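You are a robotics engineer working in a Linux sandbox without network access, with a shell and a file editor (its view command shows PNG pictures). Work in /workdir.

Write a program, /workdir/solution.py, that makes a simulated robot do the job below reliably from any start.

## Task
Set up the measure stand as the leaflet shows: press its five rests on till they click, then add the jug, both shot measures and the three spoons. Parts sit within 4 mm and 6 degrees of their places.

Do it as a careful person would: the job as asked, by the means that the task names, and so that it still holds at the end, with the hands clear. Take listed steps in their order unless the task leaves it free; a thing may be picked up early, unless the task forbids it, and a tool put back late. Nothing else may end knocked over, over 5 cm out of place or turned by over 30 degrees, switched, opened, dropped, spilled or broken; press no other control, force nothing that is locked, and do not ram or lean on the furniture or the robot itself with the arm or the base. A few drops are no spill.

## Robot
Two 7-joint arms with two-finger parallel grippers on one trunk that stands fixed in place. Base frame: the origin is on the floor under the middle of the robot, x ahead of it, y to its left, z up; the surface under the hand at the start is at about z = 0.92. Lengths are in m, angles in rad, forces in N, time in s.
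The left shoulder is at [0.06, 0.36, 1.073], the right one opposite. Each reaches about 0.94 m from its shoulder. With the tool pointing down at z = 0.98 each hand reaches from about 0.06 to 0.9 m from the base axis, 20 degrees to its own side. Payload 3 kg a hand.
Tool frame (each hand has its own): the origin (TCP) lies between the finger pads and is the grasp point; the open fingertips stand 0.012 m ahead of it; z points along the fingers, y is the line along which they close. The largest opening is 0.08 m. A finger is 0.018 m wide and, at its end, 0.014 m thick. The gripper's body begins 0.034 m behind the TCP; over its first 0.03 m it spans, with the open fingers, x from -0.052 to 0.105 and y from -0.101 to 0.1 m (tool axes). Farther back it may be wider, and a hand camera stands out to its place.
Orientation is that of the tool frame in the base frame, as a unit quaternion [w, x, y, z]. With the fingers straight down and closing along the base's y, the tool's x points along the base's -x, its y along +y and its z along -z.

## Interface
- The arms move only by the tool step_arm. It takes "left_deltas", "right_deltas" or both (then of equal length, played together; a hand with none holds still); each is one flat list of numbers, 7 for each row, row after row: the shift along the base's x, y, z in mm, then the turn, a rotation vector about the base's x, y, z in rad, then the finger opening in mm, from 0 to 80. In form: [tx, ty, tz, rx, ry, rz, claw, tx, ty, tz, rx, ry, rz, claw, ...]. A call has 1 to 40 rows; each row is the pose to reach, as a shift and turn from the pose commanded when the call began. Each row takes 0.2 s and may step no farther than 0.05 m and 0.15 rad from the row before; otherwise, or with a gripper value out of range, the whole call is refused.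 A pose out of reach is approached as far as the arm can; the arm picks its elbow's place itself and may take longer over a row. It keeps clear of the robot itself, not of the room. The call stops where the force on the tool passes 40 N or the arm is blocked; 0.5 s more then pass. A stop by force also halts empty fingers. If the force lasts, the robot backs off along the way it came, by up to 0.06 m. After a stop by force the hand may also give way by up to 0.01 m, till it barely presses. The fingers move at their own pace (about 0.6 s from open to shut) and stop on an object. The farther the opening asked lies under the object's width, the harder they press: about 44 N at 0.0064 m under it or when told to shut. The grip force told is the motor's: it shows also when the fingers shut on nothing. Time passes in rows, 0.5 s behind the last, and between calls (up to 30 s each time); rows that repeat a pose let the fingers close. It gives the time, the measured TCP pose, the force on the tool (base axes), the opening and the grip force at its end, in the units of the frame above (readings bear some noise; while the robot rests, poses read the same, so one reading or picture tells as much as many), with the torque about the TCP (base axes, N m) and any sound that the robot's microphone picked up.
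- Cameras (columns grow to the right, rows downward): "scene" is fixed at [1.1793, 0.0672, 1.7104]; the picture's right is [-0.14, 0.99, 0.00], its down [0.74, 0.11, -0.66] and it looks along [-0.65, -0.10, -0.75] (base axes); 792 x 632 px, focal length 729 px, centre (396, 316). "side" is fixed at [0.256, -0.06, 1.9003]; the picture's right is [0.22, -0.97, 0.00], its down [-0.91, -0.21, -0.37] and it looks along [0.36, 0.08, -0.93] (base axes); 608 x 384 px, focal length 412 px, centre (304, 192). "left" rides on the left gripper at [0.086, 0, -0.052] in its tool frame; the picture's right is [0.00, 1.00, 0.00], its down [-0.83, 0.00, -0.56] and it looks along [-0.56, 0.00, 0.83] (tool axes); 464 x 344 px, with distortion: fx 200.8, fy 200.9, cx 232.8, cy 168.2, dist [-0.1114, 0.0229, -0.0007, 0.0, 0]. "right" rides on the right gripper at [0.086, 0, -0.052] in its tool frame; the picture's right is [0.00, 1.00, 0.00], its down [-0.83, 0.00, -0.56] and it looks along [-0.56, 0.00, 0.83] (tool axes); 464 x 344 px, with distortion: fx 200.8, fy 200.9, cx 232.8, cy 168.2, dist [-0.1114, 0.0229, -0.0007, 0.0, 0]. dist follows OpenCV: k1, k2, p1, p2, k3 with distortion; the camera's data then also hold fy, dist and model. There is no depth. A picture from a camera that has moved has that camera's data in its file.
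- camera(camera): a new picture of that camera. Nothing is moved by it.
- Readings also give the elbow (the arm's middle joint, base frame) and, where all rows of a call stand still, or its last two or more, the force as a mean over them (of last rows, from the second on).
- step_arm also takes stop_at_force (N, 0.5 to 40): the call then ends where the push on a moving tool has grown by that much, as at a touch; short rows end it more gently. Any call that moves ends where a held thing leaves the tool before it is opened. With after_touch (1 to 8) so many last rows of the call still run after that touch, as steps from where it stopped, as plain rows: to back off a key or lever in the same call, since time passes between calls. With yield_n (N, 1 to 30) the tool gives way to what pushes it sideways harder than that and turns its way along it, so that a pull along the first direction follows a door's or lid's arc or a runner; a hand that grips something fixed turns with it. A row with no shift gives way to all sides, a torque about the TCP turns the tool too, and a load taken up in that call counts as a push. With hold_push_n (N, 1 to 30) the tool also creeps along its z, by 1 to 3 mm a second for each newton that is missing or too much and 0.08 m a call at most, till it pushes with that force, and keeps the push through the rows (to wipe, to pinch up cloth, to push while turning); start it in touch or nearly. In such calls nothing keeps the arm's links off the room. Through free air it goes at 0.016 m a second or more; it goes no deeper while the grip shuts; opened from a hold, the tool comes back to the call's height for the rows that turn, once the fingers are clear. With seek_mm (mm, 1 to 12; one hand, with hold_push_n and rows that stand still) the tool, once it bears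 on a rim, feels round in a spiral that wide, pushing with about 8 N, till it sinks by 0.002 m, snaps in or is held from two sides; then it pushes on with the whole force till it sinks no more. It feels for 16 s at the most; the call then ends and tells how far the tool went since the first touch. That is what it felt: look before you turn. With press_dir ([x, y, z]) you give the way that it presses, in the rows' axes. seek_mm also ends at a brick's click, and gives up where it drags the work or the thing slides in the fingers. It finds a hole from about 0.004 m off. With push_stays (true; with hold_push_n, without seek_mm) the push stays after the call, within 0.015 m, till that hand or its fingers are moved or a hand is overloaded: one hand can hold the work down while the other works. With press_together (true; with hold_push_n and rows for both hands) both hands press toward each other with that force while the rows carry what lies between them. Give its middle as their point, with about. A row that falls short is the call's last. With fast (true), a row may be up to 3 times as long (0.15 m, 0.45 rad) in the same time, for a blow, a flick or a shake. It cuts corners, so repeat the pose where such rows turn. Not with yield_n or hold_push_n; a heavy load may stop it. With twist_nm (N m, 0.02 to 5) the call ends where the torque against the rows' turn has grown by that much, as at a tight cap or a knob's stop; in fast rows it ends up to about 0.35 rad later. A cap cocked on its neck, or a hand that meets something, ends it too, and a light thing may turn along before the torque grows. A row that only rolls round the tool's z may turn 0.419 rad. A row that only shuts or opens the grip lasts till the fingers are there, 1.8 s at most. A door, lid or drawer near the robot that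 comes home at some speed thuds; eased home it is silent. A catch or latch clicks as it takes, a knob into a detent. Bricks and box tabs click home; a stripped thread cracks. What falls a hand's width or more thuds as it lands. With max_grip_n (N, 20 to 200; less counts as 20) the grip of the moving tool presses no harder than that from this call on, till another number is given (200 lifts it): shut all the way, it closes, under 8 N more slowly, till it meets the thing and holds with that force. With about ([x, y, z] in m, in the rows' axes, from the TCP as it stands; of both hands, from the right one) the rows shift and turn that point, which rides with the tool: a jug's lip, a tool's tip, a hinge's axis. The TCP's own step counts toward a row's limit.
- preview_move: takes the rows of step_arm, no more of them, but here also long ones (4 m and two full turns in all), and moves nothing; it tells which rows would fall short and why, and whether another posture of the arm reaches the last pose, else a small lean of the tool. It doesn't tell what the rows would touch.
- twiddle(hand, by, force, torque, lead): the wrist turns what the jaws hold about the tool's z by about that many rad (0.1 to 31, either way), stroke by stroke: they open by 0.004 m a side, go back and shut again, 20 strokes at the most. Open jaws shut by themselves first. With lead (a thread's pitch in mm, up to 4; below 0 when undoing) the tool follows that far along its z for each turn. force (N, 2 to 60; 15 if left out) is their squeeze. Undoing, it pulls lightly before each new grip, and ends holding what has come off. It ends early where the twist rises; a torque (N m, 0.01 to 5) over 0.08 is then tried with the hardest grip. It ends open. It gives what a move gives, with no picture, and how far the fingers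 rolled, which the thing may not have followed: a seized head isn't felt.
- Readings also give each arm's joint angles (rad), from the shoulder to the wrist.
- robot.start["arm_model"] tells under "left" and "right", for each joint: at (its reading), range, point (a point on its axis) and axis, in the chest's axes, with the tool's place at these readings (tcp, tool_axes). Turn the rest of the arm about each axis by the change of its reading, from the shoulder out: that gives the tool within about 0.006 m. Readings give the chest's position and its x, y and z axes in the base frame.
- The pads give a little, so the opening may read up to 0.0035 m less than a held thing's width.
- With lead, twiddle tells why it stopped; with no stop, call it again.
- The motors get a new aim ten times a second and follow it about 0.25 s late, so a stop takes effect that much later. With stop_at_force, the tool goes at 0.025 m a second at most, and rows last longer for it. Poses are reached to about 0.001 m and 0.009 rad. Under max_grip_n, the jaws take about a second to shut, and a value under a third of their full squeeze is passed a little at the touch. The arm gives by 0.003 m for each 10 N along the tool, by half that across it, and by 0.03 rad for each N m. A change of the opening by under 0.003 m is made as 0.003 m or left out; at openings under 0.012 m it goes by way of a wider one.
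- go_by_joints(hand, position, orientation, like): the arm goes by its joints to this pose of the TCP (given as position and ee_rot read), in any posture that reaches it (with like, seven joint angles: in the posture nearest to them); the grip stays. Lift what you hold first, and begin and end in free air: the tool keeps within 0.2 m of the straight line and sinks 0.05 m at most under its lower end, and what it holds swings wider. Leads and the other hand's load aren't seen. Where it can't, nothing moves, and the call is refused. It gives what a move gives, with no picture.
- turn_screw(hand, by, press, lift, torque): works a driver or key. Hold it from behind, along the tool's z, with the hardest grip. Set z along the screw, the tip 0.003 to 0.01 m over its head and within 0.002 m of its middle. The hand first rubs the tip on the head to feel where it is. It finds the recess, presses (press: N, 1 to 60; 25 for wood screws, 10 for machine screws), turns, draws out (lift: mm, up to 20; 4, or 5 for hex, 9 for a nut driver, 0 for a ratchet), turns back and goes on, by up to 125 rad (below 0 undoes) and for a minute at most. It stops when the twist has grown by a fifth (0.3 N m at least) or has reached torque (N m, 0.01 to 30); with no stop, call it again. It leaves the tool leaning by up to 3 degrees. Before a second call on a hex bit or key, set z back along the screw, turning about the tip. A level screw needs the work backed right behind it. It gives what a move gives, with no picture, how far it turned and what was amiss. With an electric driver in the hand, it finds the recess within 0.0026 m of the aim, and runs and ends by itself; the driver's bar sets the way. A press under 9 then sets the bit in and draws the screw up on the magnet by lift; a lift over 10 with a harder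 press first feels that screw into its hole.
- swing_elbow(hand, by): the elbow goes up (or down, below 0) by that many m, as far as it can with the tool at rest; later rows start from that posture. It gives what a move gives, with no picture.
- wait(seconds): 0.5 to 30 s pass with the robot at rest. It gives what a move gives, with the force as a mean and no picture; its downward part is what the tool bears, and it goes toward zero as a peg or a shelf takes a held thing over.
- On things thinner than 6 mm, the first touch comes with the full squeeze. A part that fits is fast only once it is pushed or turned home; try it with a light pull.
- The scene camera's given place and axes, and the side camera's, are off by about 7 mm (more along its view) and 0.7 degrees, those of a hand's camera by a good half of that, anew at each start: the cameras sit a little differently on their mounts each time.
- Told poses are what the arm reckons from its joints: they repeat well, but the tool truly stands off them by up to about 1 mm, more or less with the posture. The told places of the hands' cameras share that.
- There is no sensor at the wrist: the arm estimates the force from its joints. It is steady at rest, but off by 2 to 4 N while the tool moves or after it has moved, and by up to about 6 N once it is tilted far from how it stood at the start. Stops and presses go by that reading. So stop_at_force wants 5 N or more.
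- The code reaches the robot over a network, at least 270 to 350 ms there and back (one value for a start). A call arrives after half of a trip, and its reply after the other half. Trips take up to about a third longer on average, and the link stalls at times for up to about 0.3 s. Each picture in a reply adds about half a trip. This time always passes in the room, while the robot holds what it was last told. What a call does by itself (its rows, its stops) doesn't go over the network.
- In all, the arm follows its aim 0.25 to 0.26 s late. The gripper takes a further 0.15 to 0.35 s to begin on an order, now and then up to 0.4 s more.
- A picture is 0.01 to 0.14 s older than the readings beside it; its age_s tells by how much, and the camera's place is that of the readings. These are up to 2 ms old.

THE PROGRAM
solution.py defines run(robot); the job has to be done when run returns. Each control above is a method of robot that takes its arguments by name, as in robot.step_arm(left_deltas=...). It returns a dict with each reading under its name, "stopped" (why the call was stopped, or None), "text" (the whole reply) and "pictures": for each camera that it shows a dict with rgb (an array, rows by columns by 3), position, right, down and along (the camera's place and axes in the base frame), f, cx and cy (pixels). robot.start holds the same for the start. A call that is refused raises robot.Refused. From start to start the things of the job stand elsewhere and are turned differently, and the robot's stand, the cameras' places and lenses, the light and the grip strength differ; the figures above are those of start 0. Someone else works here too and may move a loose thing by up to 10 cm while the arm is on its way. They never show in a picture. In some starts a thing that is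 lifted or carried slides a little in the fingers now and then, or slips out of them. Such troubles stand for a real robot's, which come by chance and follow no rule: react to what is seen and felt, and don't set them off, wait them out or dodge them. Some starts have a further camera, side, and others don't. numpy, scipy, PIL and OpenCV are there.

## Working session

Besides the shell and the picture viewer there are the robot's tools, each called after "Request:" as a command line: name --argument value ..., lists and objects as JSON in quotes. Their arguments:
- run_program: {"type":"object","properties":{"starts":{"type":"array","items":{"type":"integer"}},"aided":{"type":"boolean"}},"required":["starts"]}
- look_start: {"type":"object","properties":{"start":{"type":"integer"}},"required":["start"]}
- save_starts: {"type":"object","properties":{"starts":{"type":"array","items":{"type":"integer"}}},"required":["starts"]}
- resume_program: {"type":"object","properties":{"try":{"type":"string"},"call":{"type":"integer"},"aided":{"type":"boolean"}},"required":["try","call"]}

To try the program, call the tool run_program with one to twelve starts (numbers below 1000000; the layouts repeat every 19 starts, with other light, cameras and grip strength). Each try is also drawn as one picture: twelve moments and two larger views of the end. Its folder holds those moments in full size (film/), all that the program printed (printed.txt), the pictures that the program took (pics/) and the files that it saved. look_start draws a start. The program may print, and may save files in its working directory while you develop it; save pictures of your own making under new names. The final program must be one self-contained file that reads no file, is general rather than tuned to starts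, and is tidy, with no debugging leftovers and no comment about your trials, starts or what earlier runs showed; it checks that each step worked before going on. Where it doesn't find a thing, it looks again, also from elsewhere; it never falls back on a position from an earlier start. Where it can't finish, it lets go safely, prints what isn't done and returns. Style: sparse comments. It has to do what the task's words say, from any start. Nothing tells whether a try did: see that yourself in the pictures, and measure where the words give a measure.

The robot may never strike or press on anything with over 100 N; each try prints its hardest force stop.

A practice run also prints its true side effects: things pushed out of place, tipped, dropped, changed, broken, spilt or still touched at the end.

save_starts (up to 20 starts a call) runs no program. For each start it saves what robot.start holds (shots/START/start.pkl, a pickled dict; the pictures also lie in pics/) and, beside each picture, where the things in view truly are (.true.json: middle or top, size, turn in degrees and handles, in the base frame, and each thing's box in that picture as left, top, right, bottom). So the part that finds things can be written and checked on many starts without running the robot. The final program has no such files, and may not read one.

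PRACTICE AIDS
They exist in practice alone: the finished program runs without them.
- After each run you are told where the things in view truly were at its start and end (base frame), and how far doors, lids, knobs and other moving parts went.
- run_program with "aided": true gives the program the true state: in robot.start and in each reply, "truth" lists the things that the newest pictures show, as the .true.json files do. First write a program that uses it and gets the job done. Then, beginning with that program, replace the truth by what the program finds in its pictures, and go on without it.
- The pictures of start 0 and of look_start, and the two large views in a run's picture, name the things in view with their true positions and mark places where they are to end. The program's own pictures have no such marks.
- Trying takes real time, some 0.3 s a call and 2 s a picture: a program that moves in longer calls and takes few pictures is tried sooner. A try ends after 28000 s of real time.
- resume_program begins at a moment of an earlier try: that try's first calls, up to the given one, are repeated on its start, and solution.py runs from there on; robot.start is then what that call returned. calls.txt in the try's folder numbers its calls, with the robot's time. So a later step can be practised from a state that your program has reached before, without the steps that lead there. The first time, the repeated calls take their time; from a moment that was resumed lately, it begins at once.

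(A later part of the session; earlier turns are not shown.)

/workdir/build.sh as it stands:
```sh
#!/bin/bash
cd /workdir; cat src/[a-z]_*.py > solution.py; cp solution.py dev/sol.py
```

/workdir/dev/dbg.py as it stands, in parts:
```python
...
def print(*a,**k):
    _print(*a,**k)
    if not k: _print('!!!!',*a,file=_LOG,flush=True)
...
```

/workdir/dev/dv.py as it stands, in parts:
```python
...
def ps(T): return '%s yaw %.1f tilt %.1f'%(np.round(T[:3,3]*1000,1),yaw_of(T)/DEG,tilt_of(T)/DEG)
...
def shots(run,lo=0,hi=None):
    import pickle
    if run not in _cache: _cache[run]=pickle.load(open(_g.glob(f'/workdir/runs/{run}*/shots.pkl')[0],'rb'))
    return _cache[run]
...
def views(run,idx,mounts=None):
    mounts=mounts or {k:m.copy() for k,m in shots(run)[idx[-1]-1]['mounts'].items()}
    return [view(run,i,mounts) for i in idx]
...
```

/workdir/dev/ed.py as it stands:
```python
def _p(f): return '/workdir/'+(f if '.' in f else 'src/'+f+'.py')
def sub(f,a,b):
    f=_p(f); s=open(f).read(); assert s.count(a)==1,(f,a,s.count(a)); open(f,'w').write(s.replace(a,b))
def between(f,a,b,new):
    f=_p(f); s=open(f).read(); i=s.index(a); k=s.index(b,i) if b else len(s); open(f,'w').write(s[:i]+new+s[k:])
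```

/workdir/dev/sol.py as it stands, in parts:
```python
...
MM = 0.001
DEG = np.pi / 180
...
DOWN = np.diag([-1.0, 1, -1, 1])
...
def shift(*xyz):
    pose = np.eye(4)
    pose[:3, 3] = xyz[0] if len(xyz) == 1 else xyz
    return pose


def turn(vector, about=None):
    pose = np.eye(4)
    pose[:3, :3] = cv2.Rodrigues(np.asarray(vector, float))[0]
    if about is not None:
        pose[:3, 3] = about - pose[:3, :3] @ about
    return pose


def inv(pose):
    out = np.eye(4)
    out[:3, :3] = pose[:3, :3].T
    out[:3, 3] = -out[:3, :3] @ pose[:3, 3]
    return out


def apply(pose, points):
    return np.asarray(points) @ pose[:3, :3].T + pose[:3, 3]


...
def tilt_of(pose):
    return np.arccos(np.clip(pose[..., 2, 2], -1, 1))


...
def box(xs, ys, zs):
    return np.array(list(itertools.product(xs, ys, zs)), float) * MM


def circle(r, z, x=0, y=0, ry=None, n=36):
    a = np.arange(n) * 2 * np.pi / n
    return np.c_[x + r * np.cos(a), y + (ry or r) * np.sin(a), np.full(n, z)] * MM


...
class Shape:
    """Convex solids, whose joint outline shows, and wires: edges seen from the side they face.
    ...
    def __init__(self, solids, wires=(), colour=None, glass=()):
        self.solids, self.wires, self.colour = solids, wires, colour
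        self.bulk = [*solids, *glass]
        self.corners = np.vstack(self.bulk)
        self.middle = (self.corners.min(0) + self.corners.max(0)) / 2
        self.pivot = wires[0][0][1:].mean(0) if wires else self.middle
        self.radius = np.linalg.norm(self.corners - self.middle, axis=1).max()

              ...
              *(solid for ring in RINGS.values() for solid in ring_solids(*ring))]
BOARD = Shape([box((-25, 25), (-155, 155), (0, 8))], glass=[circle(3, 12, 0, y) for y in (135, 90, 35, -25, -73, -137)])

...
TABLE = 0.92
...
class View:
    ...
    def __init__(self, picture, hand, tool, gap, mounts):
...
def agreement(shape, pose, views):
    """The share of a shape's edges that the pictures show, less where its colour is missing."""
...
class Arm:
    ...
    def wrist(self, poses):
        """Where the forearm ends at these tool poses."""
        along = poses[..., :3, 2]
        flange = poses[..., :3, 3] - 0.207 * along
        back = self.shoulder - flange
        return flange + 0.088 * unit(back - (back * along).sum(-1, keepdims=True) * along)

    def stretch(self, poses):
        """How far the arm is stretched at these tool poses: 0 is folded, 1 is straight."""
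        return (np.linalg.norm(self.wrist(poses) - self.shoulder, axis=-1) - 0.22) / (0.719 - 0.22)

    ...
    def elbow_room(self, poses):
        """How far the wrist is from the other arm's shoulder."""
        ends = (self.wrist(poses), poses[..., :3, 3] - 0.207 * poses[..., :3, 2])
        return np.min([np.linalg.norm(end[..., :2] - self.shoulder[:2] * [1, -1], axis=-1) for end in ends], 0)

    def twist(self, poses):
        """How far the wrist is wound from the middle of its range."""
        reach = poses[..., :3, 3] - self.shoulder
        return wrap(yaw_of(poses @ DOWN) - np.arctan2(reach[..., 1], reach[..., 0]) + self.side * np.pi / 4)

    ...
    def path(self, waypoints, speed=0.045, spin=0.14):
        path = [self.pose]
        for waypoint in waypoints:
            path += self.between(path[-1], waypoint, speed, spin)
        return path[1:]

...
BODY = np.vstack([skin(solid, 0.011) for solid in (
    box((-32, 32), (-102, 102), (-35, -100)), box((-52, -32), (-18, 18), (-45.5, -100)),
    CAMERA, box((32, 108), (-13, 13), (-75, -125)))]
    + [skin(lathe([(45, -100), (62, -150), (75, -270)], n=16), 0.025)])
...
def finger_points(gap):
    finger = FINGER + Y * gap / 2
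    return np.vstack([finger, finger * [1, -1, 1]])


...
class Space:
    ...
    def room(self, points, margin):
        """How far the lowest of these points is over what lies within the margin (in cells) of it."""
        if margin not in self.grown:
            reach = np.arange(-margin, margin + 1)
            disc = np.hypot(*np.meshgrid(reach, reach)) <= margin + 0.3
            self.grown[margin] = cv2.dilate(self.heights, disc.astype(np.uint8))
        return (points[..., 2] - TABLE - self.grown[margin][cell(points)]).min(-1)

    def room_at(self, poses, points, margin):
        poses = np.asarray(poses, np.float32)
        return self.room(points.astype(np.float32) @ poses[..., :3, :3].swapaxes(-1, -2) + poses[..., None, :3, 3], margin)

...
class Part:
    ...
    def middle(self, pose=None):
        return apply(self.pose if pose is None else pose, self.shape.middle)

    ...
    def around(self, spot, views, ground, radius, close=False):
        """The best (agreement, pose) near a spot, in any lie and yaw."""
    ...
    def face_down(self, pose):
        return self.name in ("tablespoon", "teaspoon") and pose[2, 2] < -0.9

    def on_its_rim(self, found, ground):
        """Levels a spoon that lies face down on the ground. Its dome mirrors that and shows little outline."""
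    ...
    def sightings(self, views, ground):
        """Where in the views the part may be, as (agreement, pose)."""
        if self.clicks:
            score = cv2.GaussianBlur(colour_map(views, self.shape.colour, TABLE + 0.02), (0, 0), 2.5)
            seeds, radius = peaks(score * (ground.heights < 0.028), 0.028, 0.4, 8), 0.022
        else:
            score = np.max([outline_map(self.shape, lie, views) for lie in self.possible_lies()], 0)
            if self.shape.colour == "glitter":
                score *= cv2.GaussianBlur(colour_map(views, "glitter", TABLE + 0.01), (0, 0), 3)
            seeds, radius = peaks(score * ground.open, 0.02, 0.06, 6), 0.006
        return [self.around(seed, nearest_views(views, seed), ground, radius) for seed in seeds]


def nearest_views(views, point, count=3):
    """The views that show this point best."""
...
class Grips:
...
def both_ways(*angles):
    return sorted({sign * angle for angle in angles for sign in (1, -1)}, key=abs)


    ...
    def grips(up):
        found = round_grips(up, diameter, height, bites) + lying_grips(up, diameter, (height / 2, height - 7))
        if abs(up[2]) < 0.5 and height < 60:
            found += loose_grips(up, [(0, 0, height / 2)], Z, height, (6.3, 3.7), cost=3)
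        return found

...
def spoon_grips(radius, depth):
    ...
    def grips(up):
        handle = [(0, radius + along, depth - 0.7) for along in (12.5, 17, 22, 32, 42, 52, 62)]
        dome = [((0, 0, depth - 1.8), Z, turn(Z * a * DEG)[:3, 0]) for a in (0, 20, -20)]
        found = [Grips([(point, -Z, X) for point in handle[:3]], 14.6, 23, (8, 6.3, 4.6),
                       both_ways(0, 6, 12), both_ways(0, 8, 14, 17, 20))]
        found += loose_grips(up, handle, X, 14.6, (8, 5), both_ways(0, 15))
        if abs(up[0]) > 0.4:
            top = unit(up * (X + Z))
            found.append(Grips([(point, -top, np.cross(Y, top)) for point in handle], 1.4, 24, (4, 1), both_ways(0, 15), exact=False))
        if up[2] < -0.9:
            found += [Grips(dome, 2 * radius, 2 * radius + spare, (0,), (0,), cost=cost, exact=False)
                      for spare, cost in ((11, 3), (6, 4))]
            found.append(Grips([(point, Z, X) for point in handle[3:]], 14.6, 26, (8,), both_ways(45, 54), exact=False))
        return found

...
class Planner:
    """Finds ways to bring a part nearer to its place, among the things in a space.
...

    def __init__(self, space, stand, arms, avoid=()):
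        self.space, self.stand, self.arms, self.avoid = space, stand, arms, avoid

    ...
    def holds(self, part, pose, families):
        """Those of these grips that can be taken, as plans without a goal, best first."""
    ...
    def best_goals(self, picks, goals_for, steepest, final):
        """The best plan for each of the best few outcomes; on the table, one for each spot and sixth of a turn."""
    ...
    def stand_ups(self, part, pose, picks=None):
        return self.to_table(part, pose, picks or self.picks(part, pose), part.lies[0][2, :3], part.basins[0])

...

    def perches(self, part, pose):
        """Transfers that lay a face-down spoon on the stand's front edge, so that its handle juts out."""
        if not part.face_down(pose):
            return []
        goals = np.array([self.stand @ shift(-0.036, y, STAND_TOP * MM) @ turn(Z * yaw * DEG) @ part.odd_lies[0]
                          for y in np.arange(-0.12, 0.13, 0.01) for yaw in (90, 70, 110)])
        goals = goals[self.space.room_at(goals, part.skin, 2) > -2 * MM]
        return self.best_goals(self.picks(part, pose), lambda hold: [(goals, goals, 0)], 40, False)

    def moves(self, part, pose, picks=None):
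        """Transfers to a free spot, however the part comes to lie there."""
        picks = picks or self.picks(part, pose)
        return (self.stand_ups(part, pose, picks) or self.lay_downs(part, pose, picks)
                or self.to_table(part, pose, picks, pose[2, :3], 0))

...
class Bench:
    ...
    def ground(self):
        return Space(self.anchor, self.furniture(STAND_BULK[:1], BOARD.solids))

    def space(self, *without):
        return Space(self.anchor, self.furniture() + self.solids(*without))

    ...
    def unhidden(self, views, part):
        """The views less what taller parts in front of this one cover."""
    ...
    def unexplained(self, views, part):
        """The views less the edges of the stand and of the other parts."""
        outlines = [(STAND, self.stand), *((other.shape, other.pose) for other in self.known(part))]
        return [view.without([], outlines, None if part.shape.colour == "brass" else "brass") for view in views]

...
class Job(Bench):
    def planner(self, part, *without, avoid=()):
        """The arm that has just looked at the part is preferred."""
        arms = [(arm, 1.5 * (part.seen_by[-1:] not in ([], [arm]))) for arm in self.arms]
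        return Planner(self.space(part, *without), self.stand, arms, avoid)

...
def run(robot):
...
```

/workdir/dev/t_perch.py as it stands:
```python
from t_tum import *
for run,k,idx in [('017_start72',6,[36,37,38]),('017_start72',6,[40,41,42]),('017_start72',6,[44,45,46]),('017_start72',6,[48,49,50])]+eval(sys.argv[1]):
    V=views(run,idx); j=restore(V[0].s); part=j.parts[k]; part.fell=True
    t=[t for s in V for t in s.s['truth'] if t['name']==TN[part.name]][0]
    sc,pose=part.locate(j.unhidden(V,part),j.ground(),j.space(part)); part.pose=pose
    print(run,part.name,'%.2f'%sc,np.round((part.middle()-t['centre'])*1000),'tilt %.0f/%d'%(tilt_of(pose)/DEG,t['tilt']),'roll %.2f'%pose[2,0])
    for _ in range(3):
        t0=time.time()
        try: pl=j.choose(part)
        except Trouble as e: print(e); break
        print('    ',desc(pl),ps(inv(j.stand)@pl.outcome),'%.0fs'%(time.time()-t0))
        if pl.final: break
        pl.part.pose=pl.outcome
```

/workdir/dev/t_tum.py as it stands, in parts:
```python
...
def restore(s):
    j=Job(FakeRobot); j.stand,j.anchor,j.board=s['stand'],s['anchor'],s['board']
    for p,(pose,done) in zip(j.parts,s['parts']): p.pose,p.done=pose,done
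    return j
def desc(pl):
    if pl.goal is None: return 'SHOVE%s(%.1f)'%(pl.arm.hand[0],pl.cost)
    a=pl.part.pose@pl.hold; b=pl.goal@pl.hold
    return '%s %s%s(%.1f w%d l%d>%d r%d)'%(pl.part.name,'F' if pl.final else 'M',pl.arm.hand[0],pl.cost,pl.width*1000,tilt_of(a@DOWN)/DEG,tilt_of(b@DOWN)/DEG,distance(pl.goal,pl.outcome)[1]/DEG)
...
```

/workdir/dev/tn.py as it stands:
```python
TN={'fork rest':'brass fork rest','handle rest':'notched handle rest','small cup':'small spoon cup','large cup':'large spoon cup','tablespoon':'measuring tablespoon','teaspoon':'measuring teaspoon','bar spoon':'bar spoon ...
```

View /workdir/v/a.png

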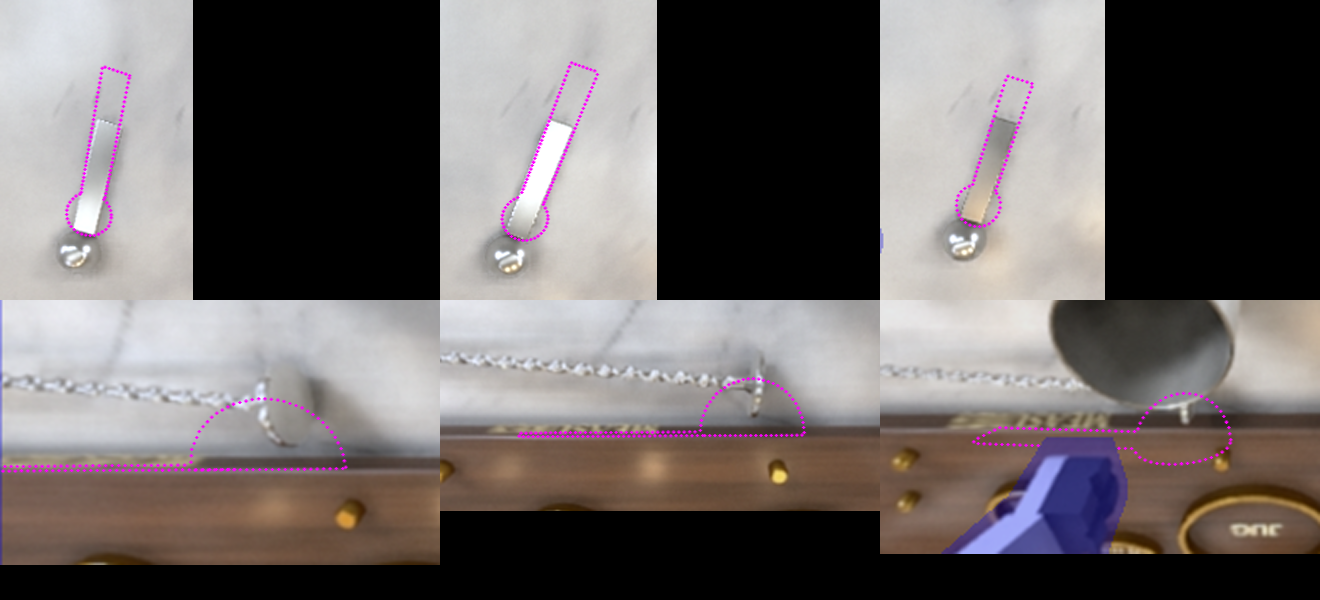

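```bash
cd /workdir; export OMP_NUM_THREADS=1; python3 - <<'E'
import sys; sys.path.insert(0,'dev')
from ed import *
sub('g_parts','14.6, 26, (8,), both_ways(45, 54), exact=False))','14.6, 26, (8,), both_ways(45, 54), cost=-2, exact=False))')
E
./build.sh; cd dev; python3 t_perch.py "[('017_start72',5,[128,129,130]),('017_start75',6,[77,78,79])]" | tail -16; cat > t_core.py <<'E'
from t_tum import *
import re,glob
def one(run):
    out=[]
    for l in open('/workdir/runs/%s/log.txt'%run):
        m=re.match(r' *\d+ examine\?? (tablespoon|teaspoon) \w #(\d+) ([\d.]+) \(.*err(\[.*?\]) ty\S+ tt(\d+)',l)
        if not m: continue
        n=int(m[2]); k=5+(m[1]=='teaspoon')
        try:
            V=views(run,[n-2,n-1,n]); j=restore(V[0].s); pose=shots(run)[n]['parts'][k][0]
        except Exception as e: continue
        if pose is None or j.stand is None: continue
        part=j.parts[k]; part.pose=pose; part.fell=True
        W=j.unhidden(V,part)
        out.append((max(map(abs,eval(m[4])))>7,int(m[5])>150,agreement(part.shape,pose,W),agreement(part.core,pose,W),run[-2:],n,k))
    return out
if __name__=='__main__':
    from multiprocessing import Pool
    R=sum(Pool(2).map(one,[os.path.basename(p) for p in sorted(glob.glob('/workdir/runs/01[567]_*'))],1),[]) if (os:=__import__('os')) else 0
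    for bad in (0,1):
        for down in (0,1):
            r=[x for x in R if x[0]==bad and x[1]==down]
            print('bad',bad,'down',down,len(r))
            r.sort(key=lambda x:x[3]*(1-2*bad))
            print('  ',' '.join('%.2f/%.2f(%s#%d)'%(x[2],x[3],x[4],x[5]) for x in r[:(40 if bad else 10)]))
E
timeout 560 python3 t_core.py
```

```text
017_start72 teaspoon 0.74 [-0. -0. -0.] tilt 179/179 roll -0.00
     teaspoon Mr(3.6 w27 l0>0 r0) [ -36. -120.   28.] yaw -114.2 tilt 180.0 11s
     teaspoon Mr(23.5 w14 l31>70 r88) [-335.1  225.9    0.8] yaw -99.6 tilt 9.1 1s
     teaspoon Fr(1.9 w14 l3>6 r0) [  -9.8 -135.    30.2] yaw 0.0 tilt 0.0 0s
017_start72 teaspoon 0.77 [-0. -0. -1.] tilt 178/179 roll 0.00
     teaspoon Ml(3.6 w27 l1>0 r0) [-36.  40.  28.] yaw -77.2 tilt 180.0 11s
     teaspoon Ml(22.0 w14 l20>62 r88) [-252.2  264.8    0.8] yaw -64.7 tilt 9.1 1s
     teaspoon Fr(1.7 w14 l3>6 r0) [  -9.8 -135.    30.2] yaw 0.0 tilt 0.0 0s
017_start72 tablespoon 0.82 [1. 1. 0.] tilt 179/180 roll -0.00
     tablespoon Mr(3.4 w39 l0>0 r0) [-36.  30.  35.] yaw -77.2 tilt 180.0 8s
     tablespoon Mr(18.5 w14 l20>59 r87) [-349.9    0.8    0.4] yaw -124.8 tilt 12.4 1s
     tablespoon Fr(6.1 w14 l17>17 r0) [  37.3 -135.    23.3] yaw 0.0 tilt 0.0 0s
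017_start75 teaspoon 0.84 [ 0.  1. -0.] tilt 180/179 roll -0.00
     teaspoon Ml(3.2 w27 l0>0 r0) [-36.  40.  28.] yaw -68.2 tilt 180.0 7s
     teaspoon Mr(24.2 w14 l20>62 r87) [-373.6 -108.     0.8] yaw -109.6 tilt 9.1 1s
     teaspoon Fr(1.8 w14 l3>6 r0) [  -9.8 -135.    30.2] yaw 0.0 tilt 0.0 0s
bad 0 down 0 183
   0.62/0.54(52#87) 0.63/0.54(52#97) 0.62/0.55(52#77) 0.63/0.56(52#82) 0.68/0.56(73#29) 0.63/0.56(52#92) 0.63/0.58(77#58) 0.63/0.60(78#38) 0.66/0.60(64#107) 0.58/0.60(76#59)
bad 0 down 1 50
   0.58/0.34(79#121) 0.57/0.34(79#117) 0.58/0.35(79#129) 0.58/0.35(79#136) 0.60/0.35(79#133) 0.58/0.36(79#125) 0.58/0.37(79#140) 0.67/0.37(72#38) 0.66/0.39(72#54) 0.61/0.39(79#144)
bad 1 down 0 91
   0.85/0.75(68#126) 0.84/0.73(68#122) 0.80/0.67(68#118) 0.72/0.59(68#100) 0.71/0.58(68#114) 0.70/0.56(68#107) 0.26/0.42(57#141) 0.29/0.41(57#113) 0.25/0.40(57#128) 0.26/0.40(57#71) 0.26/0.39(57#110) 0.24/0.39(57#86) 0.27/0.39(57#134) 0.25/0.39(57#68) 0.24/0.38(57#147) 0.28/0.37(57#92) 0.25/0.36(57#98) 0.24/0.36(57#122) 0.26/0.36(57#80) 0.24/0.36(57#74) 0.26/0.36(57#116) 0.24/0.36(57#89) 0.24/0.35(57#138) 0.26/0.35(57#150) 0.22/0.35(57#119) 0.23/0.34(57#144) 0.24/0.34(57#95) 0.23/0.33(57#83) 0.24/0.33(57#101) 0.23/0.33(57#131) 0.24/0.32(57#77) 0.24/0.32(57#107) 0.22/0.31(57#125) 0.22/0.29(57#104) 0.66/0.27(50#215) 0.64/0.26(50#266) 0.61/0.25(50#263) 0.64/0.24(50#269) 0.64/0.24(50#204) 0.64/0.24(50#275)
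bad 1 down 1 47
   0.50/0.49(68#223) 0.66/0.46(75#91) 0.60/0.45(68#219) 0.52/0.45(68#309) 0.67/0.44(75#107) 0.59/0.43(79#71) 0.51/0.43(68#313) 0.62/0.43(75#87) 0.52/0.43(79#63) 0.67/0.43(76#80) 0.66/0.43(75#99) 0.55/0.43(68#215) 0.59/0.42(79#67) 0.65/0.42(76#72) 0.64/0.41(74#97) 0.64/0.40(76#88) 0.61/0.40(74#80) 0.63/0.40(74#90) 0.65/0.40(74#83) 0.54/0.40(79#55) 0.63/0.39(74#65) 0.58/0.39(74#55) 0.61/0.39(74#69) 0.61/0.39(68#245) 0.60/0.39(74#62) 0.61/0.39(75#79) 0.62/0.38(75#95) 0.66/0.38(74#72) 0.60/0.38(74#87) 0.63/0.37(74#108) 0.59/0.37(74#94) 0.60/0.36(68#249) 0.59/0.36(72#70) 0.60/0.36(75#103) 0.51/0.31(68#295) 0.46/0.31(74#105) 0.62/0.30(68#237) 0.51/0.30(68#284) 0.54/0.29(68#189) 0.51/0.29(72#50)
```

```bash
cd /workdir/dev; export OMP_NUM_THREADS=1; python3 - <<'E'
from t_tum import *
V=views('017_start79',[49,50,51,52]); print([v.s['tag'] for v in V]); j=restore(V[0].s); part=j.parts[5]; part.fell=True
t=[t for s in V for t in s.s['truth'] if t['name']==TN[part.name]][0]
for sc,pose in part.sightings(j.unexplained(V,part),j.ground()): print('%.2f'%sc,np.round((part.middle(pose)-t['centre'])*1000),round(tilt_of(pose)/DEG))
V=views('017_start72',[40,41,42]); j=restore(V[0].s); part=j.parts[6]; part.fell=True
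for y in (-0.12,0.04):
  for yaw in (70,90,110):
    pose=j.stand@shift(-0.036,y,0.014)@turn(Z*yaw*DEG)@part.odd_lies[0]; part.pose=pose
    pl=j.planner(part)
    fam=part.grips(pose[2,:3])[-1:]
    picks=pl.holds(part,pose,fam)
    print(y,yaw,len(picks),[(p.arm.hand[0],round(tilt_of(pose@p.hold@DOWN)/DEG),round((pose@p.hold)[2,0],1),round((pose@p.hold)[0,2],1)) for p in picks[::max(len(picks)//6,1)]])
    print('    ',[desc(p) for p in pl.stand_ups(part,pose,picks)[:2]] if picks else '')
E
```

```text
['find_missing:tablespoon', 'find_missing:tablespoon', 'find_missing:tablespoon', 'find_missing:tablespoon']
0.61 [ 201. -126.  -10.] 25
0.52 [-1.  1.  1.] 175
0.37 [ 213. -116.    4.] 175
0.35 [  89. -270.    1.] 164
0.29 [ 121. -275.    5.] 177
0.35 [  84. -282.    3.] 173
-0.12 70 0 []
     
-0.12 90 0 []
     
-0.12 110 0 []
     
0.04 70 0 []
     
0.04 90 0 []
     
0.04 110 0 []
     
```

```bash
cd /workdir; export OMP_NUM_THREADS=1; python3 - <<'E'
import sys; sys.path.insert(0,'dev')
from ed import *
sub('g_parts','''        return [self.around(seed, nearest_views(views, seed), ground, radius) for seed in seeds]''','''        return [self.on_its_rim(self.around(seed, nearest_views(views, seed), ground, radius), ground) for seed in seeds]''')
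s=open('dev/t_perch.py').read()
s=s.replace("    for _ in range(3):","    for p in j.parts[:5]: p.pose,p.done=j.stand@p.place,True\n    for _ in range(4):").replace("[('017_start72',6,[36,37,38]),('017_start72',6,[40,41,42]),('017_start72',6,[44,45,46]),('017_start72',6,[48,49,50])]+","")
open('dev/t_perch.py','w').write(s)
E
./build.sh; cd dev;  python3 t_perch.py "[('017_start72',6,[36,37,38]),('017_start72',5,[128,129,130]),('017_start74',6,[53,54,55]),('017_start75',6,[77,78,79]),('017_start76',6,[70,71,72]),('017_start79',5,[115,116,117])]"
```

```text
017_start72 teaspoon 0.79 [-1. -1. -0.] tilt 179/179 roll 0.00
     teaspoon Ml(3.6 w27 l0>0 r0) [-36.  30.  28.] yaw -77.2 tilt 180.0 11s
     teaspoon Mr(19.6 w14 l34>66 r87) [-255.5  282.9    0.8] yaw -94.7 tilt 9.1 1s
     teaspoon Fr(1.8 w14 l3>6 r0) [  -9.8 -135.    30.2] yaw 0.0 tilt 0.0 0s
017_start72 tablespoon 0.82 [1. 1. 0.] tilt 179/180 roll -0.00
     tablespoon Mr(3.4 w39 l0>0 r0) [-36.  30.  35.] yaw -77.2 tilt 180.0 8s
     tablespoon Mr(20.6 w14 l34>68 r87) [-354.3   -7.7    0.4] yaw -109.8 tilt 12.4 1s
     tablespoon Fr(6.5 w14 l15>15 r0) [  37.3 -135.    23.3] yaw 0.0 tilt 0.0 0s
017_start74 teaspoon 0.75 [-1.  1.  1.] tilt 179/179 roll 0.00
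     teaspoon Ml(3.5 w27 l1>0 r0) [-36.  30.  28.] yaw 78.5 tilt 180.0 9s
     teaspoon Ml(20.0 w14 l20>62 r88) [-230.8  242.     0.8] yaw -59.8 tilt 9.1 1s
     teaspoon Fr(2.4 w14 l3>6 r0) [  -9.8 -135.    30.2] yaw 0.0 tilt 0.0 0s
017_start75 teaspoon 0.84 [ 0.  1. -0.] tilt 180/179 roll -0.00
     teaspoon Ml(3.2 w27 l0>0 r0) [-36.  20.  28.] yaw -68.2 tilt 180.0 9s
     teaspoon Mr(22.6 w14 l31>70 r87) [-353.6 -128.     0.8] yaw -109.6 tilt 9.1 1s
     teaspoon Fr(2.1 w14 l2>12 r0) [  -9.8 -135.    30.2] yaw 0.0 tilt 0.0 0s
017_start76 teaspoon 0.90 [-0.  1. -0.] tilt 179/179 roll -0.00
     teaspoon Mr(3.7 w27 l0>0 r0) [-36.  40.  28.] yaw 116.6 tilt 180.0 12s
     teaspoon Mr(25.7 w14 l24>59 r88) [-273.5  232.1    0.8] yaw -109.9 tilt 9.0 1s
     teaspoon Fr(1.8 w14 l3>6 r0) [  -9.8 -135.    30.2] yaw 0.0 tilt 0.0 0s
017_start79 tablespoon 0.69 [0. 0. 0.] tilt 180/180 roll -0.00
     double measure Mr(0.1 w36 l0>0 r0) [-320.   40.    0.] yaw 1.5 tilt 0.3 71s
     tablespoon Mr(9.5 w39 l0>0 r0) [-36.  30.  35.] yaw -76.7 tilt 180.0 9s
     tablespoon Ml(28.7 w14 l34>68 r87) [-333.8  213.6    0.4] yaw -111.9 tilt 12.3 1s
     tablespoon Fr(6.6 w14 l15>14 r0) [  37.3 -135.    23.3] yaw 0.0 tilt 0.0 1s
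```

```bash
cd /workdir/dev; export OMP_NUM_THREADS=1; python3 - <<'E'
from t_tum import *
V=views('017_start72',[40,41,42]); j=restore(V[0].s); part=j.parts[6]; part.fell=True
for p in j.parts[:5]: p.pose,p.done=j.stand@p.place,True
print([(p.name,np.round(apply(inv(j.stand),p.middle())*1000)) for p in j.parts[5:]], ps(inv(j.stand)@j.board))
for y in (0.03,):
  for yaw in (70,90,110):
    pose=j.stand@shift(-0.036,y,0.014)@turn(Z*yaw*DEG)@part.odd_lies[0]; part.pose=pose
    pl=j.planner(part); g=part.grips(pose[2,:3])[-1]
    P=pose@g.poses[-8:]
    for T in P[:4]:
        print(yaw,np.round(T[:3,2],1),np.round(T[:3,0],1),'z%.0f'%((T[2,3]-TABLE)*1000),'body %.0f'%(1000*pl.space.room_at(T[None],BODY,2)[0]),'fing %.0f'%(1000*pl.space.room_at(T[None],finger_points(0.026),0)[0]),[(round(a.twist(T),1),round(a.stretch(T),2),round(a.elbow_room(T),2),round(pl.space.room(a.wrist(T)[None,None],25)[0],2)) for a in j.arms])
E
```

```text
[('tablespoon', array([-40., 236.,   3.])), ('teaspoon', array([-235.,  259.,    9.])), ('bar spoon', array([-94., -25.,   9.])), ('single measure', array([ 22., 268.,  13.])), ('double measure', array([-181.,  115.,   38.])), ('jug', array([ 73., 388.,  54.]))] [-173.4 -126.4   -1.2] yaw -0.1 tilt 0.0
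70 [-0.7  0.2 -0.7] [ 0.7 -0.2 -0.7] z22 body -37 fing 3 [(np.float64(1.5), np.float64(0.84), np.float64(0.78), np.float64(0.15)), (np.float64(-2.0), np.float64(1.04), np.float64(0.69), np.float64(0.17))]
70 [-0.7  0.2 -0.7] [-0.7  0.2  0.7] z22 body -28 fing 3 [(np.float64(-1.7), np.float64(0.84), np.float64(0.78), np.float64(0.15)), (np.float64(1.1), np.float64(1.04), np.float64(0.69), np.float64(0.17))]
70 [ 0.7 -0.2 -0.7] [ 0.7 -0.2  0.7] z22 body -59 fing -1 [(np.float64(1.5), np.float64(0.45), np.float64(0.52), np.float64(0.15)), (np.float64(-2.0), np.float64(0.47), np.float64(0.53), np.float64(0.11))]
70 [ 0.7 -0.2 -0.7] [-0.7  0.2 -0.7] z22 body -92 fing -1 [(np.float64(-1.7), np.float64(0.45), np.float64(0.52), np.float64(0.15)), (np.float64(1.1), np.float64(0.47), np.float64(0.53), np.float64(0.11))]
90 [-0.7  0.  -0.7] [ 0.7  0.  -0.7] z22 body -32 fing 7 [(np.float64(1.8), np.float64(0.88), np.float64(0.77), np.float64(0.17)), (np.float64(-1.7), np.float64(1.0), np.float64(0.71), np.float64(0.16))]
90 [-0.7  0.  -0.7] [-0.7 -0.   0.7] z22 body -26 fing 7 [(np.float64(-1.3), np.float64(0.88), np.float64(0.77), np.float64(0.17)), (np.float64(1.5), np.float64(1.0), np.float64(0.71), np.float64(0.16))]
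90 [ 0.7  0.  -0.7] [ 0.7 -0.   0.7] z22 body -53 fing 7 [(np.float64(1.8), np.float64(0.36), np.float64(0.57), np.float64(0.13)), (np.float64(-1.7), np.float64(0.54), np.float64(0.47), np.float64(0.14))]
90 [ 0.7  0.  -0.7] [-0.7  0.  -0.7] z22 body -50 fing 7 [(np.float64(-1.3), np.float64(0.36), np.float64(0.57), np.float64(0.13)), (np.float64(1.5), np.float64(0.54), np.float64(0.47), np.float64(0.14))]
110 [-0.7 -0.2 -0.7] [ 0.7  0.2 -0.7] z22 body -32 fing 1 [(np.float64(2.2), np.float64(0.9), np.float64(0.74), np.float64(0.21)), (np.float64(-1.3), np.float64(0.95), np.float64(0.71), np.float64(0.15))]
110 [-0.7 -0.2 -0.7] [-0.7 -0.2  0.7] z22 body -24 fing 1 [(np.float64(-0.9), np.float64(0.9), np.float64(0.74), np.float64(0.21)), (np.float64(1.9), np.float64(0.95), np.float64(0.71), np.float64(0.15))]
110 [ 0.7  0.2 -0.7] [0.7 0.2 0.7] z22 body 6 fing -3 [(np.float64(2.2), np.float64(0.32), np.float64(0.63), np.float64(0.11)), (np.float64(-1.3), np.float64(0.66), np.float64(0.44), np.float64(0.15))]
110 [ 0.7  0.2 -0.7] [-0.7 -0.2 -0.7] z22 body -22 fing -3 [(np.float64(-0.9), np.float64(0.32), np.float64(0.63), np.float64(0.11)), (np.float64(1.9), np.float64(0.66), np.float64(0.44), np.float64(0.15))]
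```

```bash
cd /workdir; export OMP_NUM_THREADS=1; python3 - <<'E'
import sys; sys.path.insert(0,'dev')
from ed import *
between('h_plan','''    def perches''','''    def moves''','''    def perches(self, part, pose):
        """Transfers that lay a face-down spoon over a peg of the parts board, so that its handle juts out."""
        if not part.face_down(pose) or self.board is None:
            return []
        goals = np.array([self.board @ shift(0.003, y * MM, BOARD_TOP * MM) @ turn(Z * yaw * DEG) @ part.odd_lies[0]
                          for y in BOARD_PEGS for yaw in (90, 75, 105, 60)])
        goals = goals[self.space.room_at(goals, part.skin, 2) > -5 * MM]
        return self.best_goals(self.picks(part, pose), lambda hold: [(goals, goals, 0)], 40, False)

''')
sub('h_plan','''    def __init__(self, space, stand, arms, avoid=()):
        self.space, self.stand, self.arms, self.avoid = space, stand, arms, avoid''','''    def __init__(self, space, stand, board, arms, avoid=()):
        self.space, self.stand, self.board, self.arms, self.avoid = space, stand, board, arms, avoid''')
sub('j_job','Planner(self.space(part, *without), self.stand, arms, avoid)','Planner(self.space(part, *without), self.stand, self.board, arms, avoid)')
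sub('b_shapes','''BOARD = Shape([box((-25, 25), (-155, 155), (0, 8))], glass=[circle(3, 12, 0, y) for y in (135, 90, 35, -25, -73, -137)])''','''BOARD_TOP, BOARD_PEGS = 8, (135, 90, 35, -25, -73, -137)
BOARD = Shape([box((-25, 25), (-155, 155), (0, BOARD_TOP))], glass=[circle(3, 12, 0, y) for y in BOARD_PEGS])''')
sub('g_parts','''14.6, 26, (8,), both_ways(45, 54), cost=-2, exact=False))''','''14.6, 26, (8, 6), both_ways(40, 47), cost=-2, exact=False))''')
E
./build.sh; cd dev;  python3 t_perch.py "[('017_start72',6,[36,37,38]),('017_start72',5,[128,129,130]),('017_start74',6,[53,54,55]),('017_start75',6,[77,78,79]),('017_start76',6,[70,71,72]),('017_start79',5,[115,116,117])]"; grep -h "^ *[0-9]* search" ../runs/01[3-7]*/log.txt | awk '{print $7}' | sort -n | uniq -c | tr '\n' ' ' | tr -s ' '
```

```text
017_start72 teaspoon 0.79 [-1. -1. -0.] tilt 179/179 roll 0.00
     teaspoon Ml(3.6 w27 l0>0 r0) [-170.1    8.6   20.7] yaw 172.0 tilt 180.0 11s
     teaspoon Ml(18.9 w14 l36>46 r88) [-290.8  254.4    0.8] yaw 165.0 tilt 9.1 1s
     teaspoon Fr(3.8 w14 l3>6 r0) [  -9.8 -135.    30.2] yaw 0.0 tilt 0.0 0s
017_start72 tablespoon 0.82 [1. 1. 0.] tilt 179/180 roll -0.00
     tablespoon Mr(3.3 w39 l0>0 r0) [-170.1    8.6   27.7] yaw 172.0 tilt 180.0 8s
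     tablespoon Ml(19.4 w14 l36>56 r74) [-345.7    5.8    0.4] yaw -135.0 tilt 12.4 1s
     tablespoon Fr(6.1 w14 l17>17 r0) [  37.3 -135.    23.3] yaw 0.0 tilt 0.0 0s
017_start74 teaspoon 0.75 [-1.  1.  1.] tilt 179/179 roll 0.00
     teaspoon Ml(3.4 w27 l1>0 r0) [-171.2    4.4   21.3] yaw -100.8 tilt 180.0 9s
     teaspoon Mr(20.1 w14 l46>67 r74) [-230.9  277.8    0.8] yaw -120.0 tilt 9.1 1s
     teaspoon Fr(2.9 w14 l3>6 r0) [  -9.8 -135.    30.2] yaw 0.0 tilt 0.0 0s
017_start75 teaspoon 0.84 [ 0.  1. -0.] tilt 180/179 roll -0.00
     teaspoon Ml(3.2 w27 l0>0 r0) [-169.5  -66.5   20.9] yaw -153.8 tilt 180.0 9s
     teaspoon Mr(17.5 w14 l31>65 r74) [-354.  -129.5    0.8] yaw -107.2 tilt 9.1 1s
     teaspoon Fr(2.0 w14 l2>12 r0) [  -9.8 -135.    30.2] yaw 0.0 tilt 0.0 0s
017_start76 teaspoon 0.90 [-0.  1. -0.] tilt 179/179 roll -0.00
     teaspoon Mr(3.4 w27 l0>0 r0) [-178.8 -274.9   20.8] yaw -125.0 tilt 179.9 13s
     teaspoon Mr(17.1 w14 l31>70 r88) [-330.6    6.     0.8] yaw -17.4 tilt 9.1 1s
     teaspoon Fr(1.4 w14 l3>6 r0) [  -9.8 -135.    30.2] yaw 0.0 tilt 0.0 0s
017_start79 tablespoon 0.69 [0. 0. 0.] tilt 180/180 roll -0.00
     tablespoon Mr(3.1 w39 l0>0 r0) [-183.5 -276.9   27. ] yaw -22.6 tilt 179.7 9s
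     tablespoon Mr(18.4 w14 l31>48 r88) [-311.6   44.6    0.4] yaw 13.4 tilt 12.3 1s
     tablespoon Fr(5.7 w14 l17>17 r0) [  37.3 -135.    23.3] yaw 0.0 tilt 0.0 0s
 2 -6.6 1 -6.4 1 -5.7 3 -5.5 5 -5.3 2 -5.2 3 -5.0 3 -4.9 2 -4.8 6 -4.7 1 -4.6 2 -4.5 1 -4.3 2 -4.1 2 -4.0 2 -3.8 11 -3.7 1 -3.6 4 -3.5 1 -3.3 1 -3.2 3 -3.1 3 -3.0 3 -2.8 5 -2.7 3 -2.6 1 -2.5 8 -2.4 3 -2.3 5 -2.2 5 -2.1 5 -2.0 4 -1.9 3 -1.8 7 -1.7 10 -1.6 3 -1.5 2 -1.4 13 -1.3 15 -1.2 9 -1.1 7 -1.0 5 -0.9 14 -0.8 3 -0.7 4 -0.6 6 -0.5 1 -0.4 2 -0.2 2 0.0 2 0.1 1 0.2 1 1.3 5 1.6 
```

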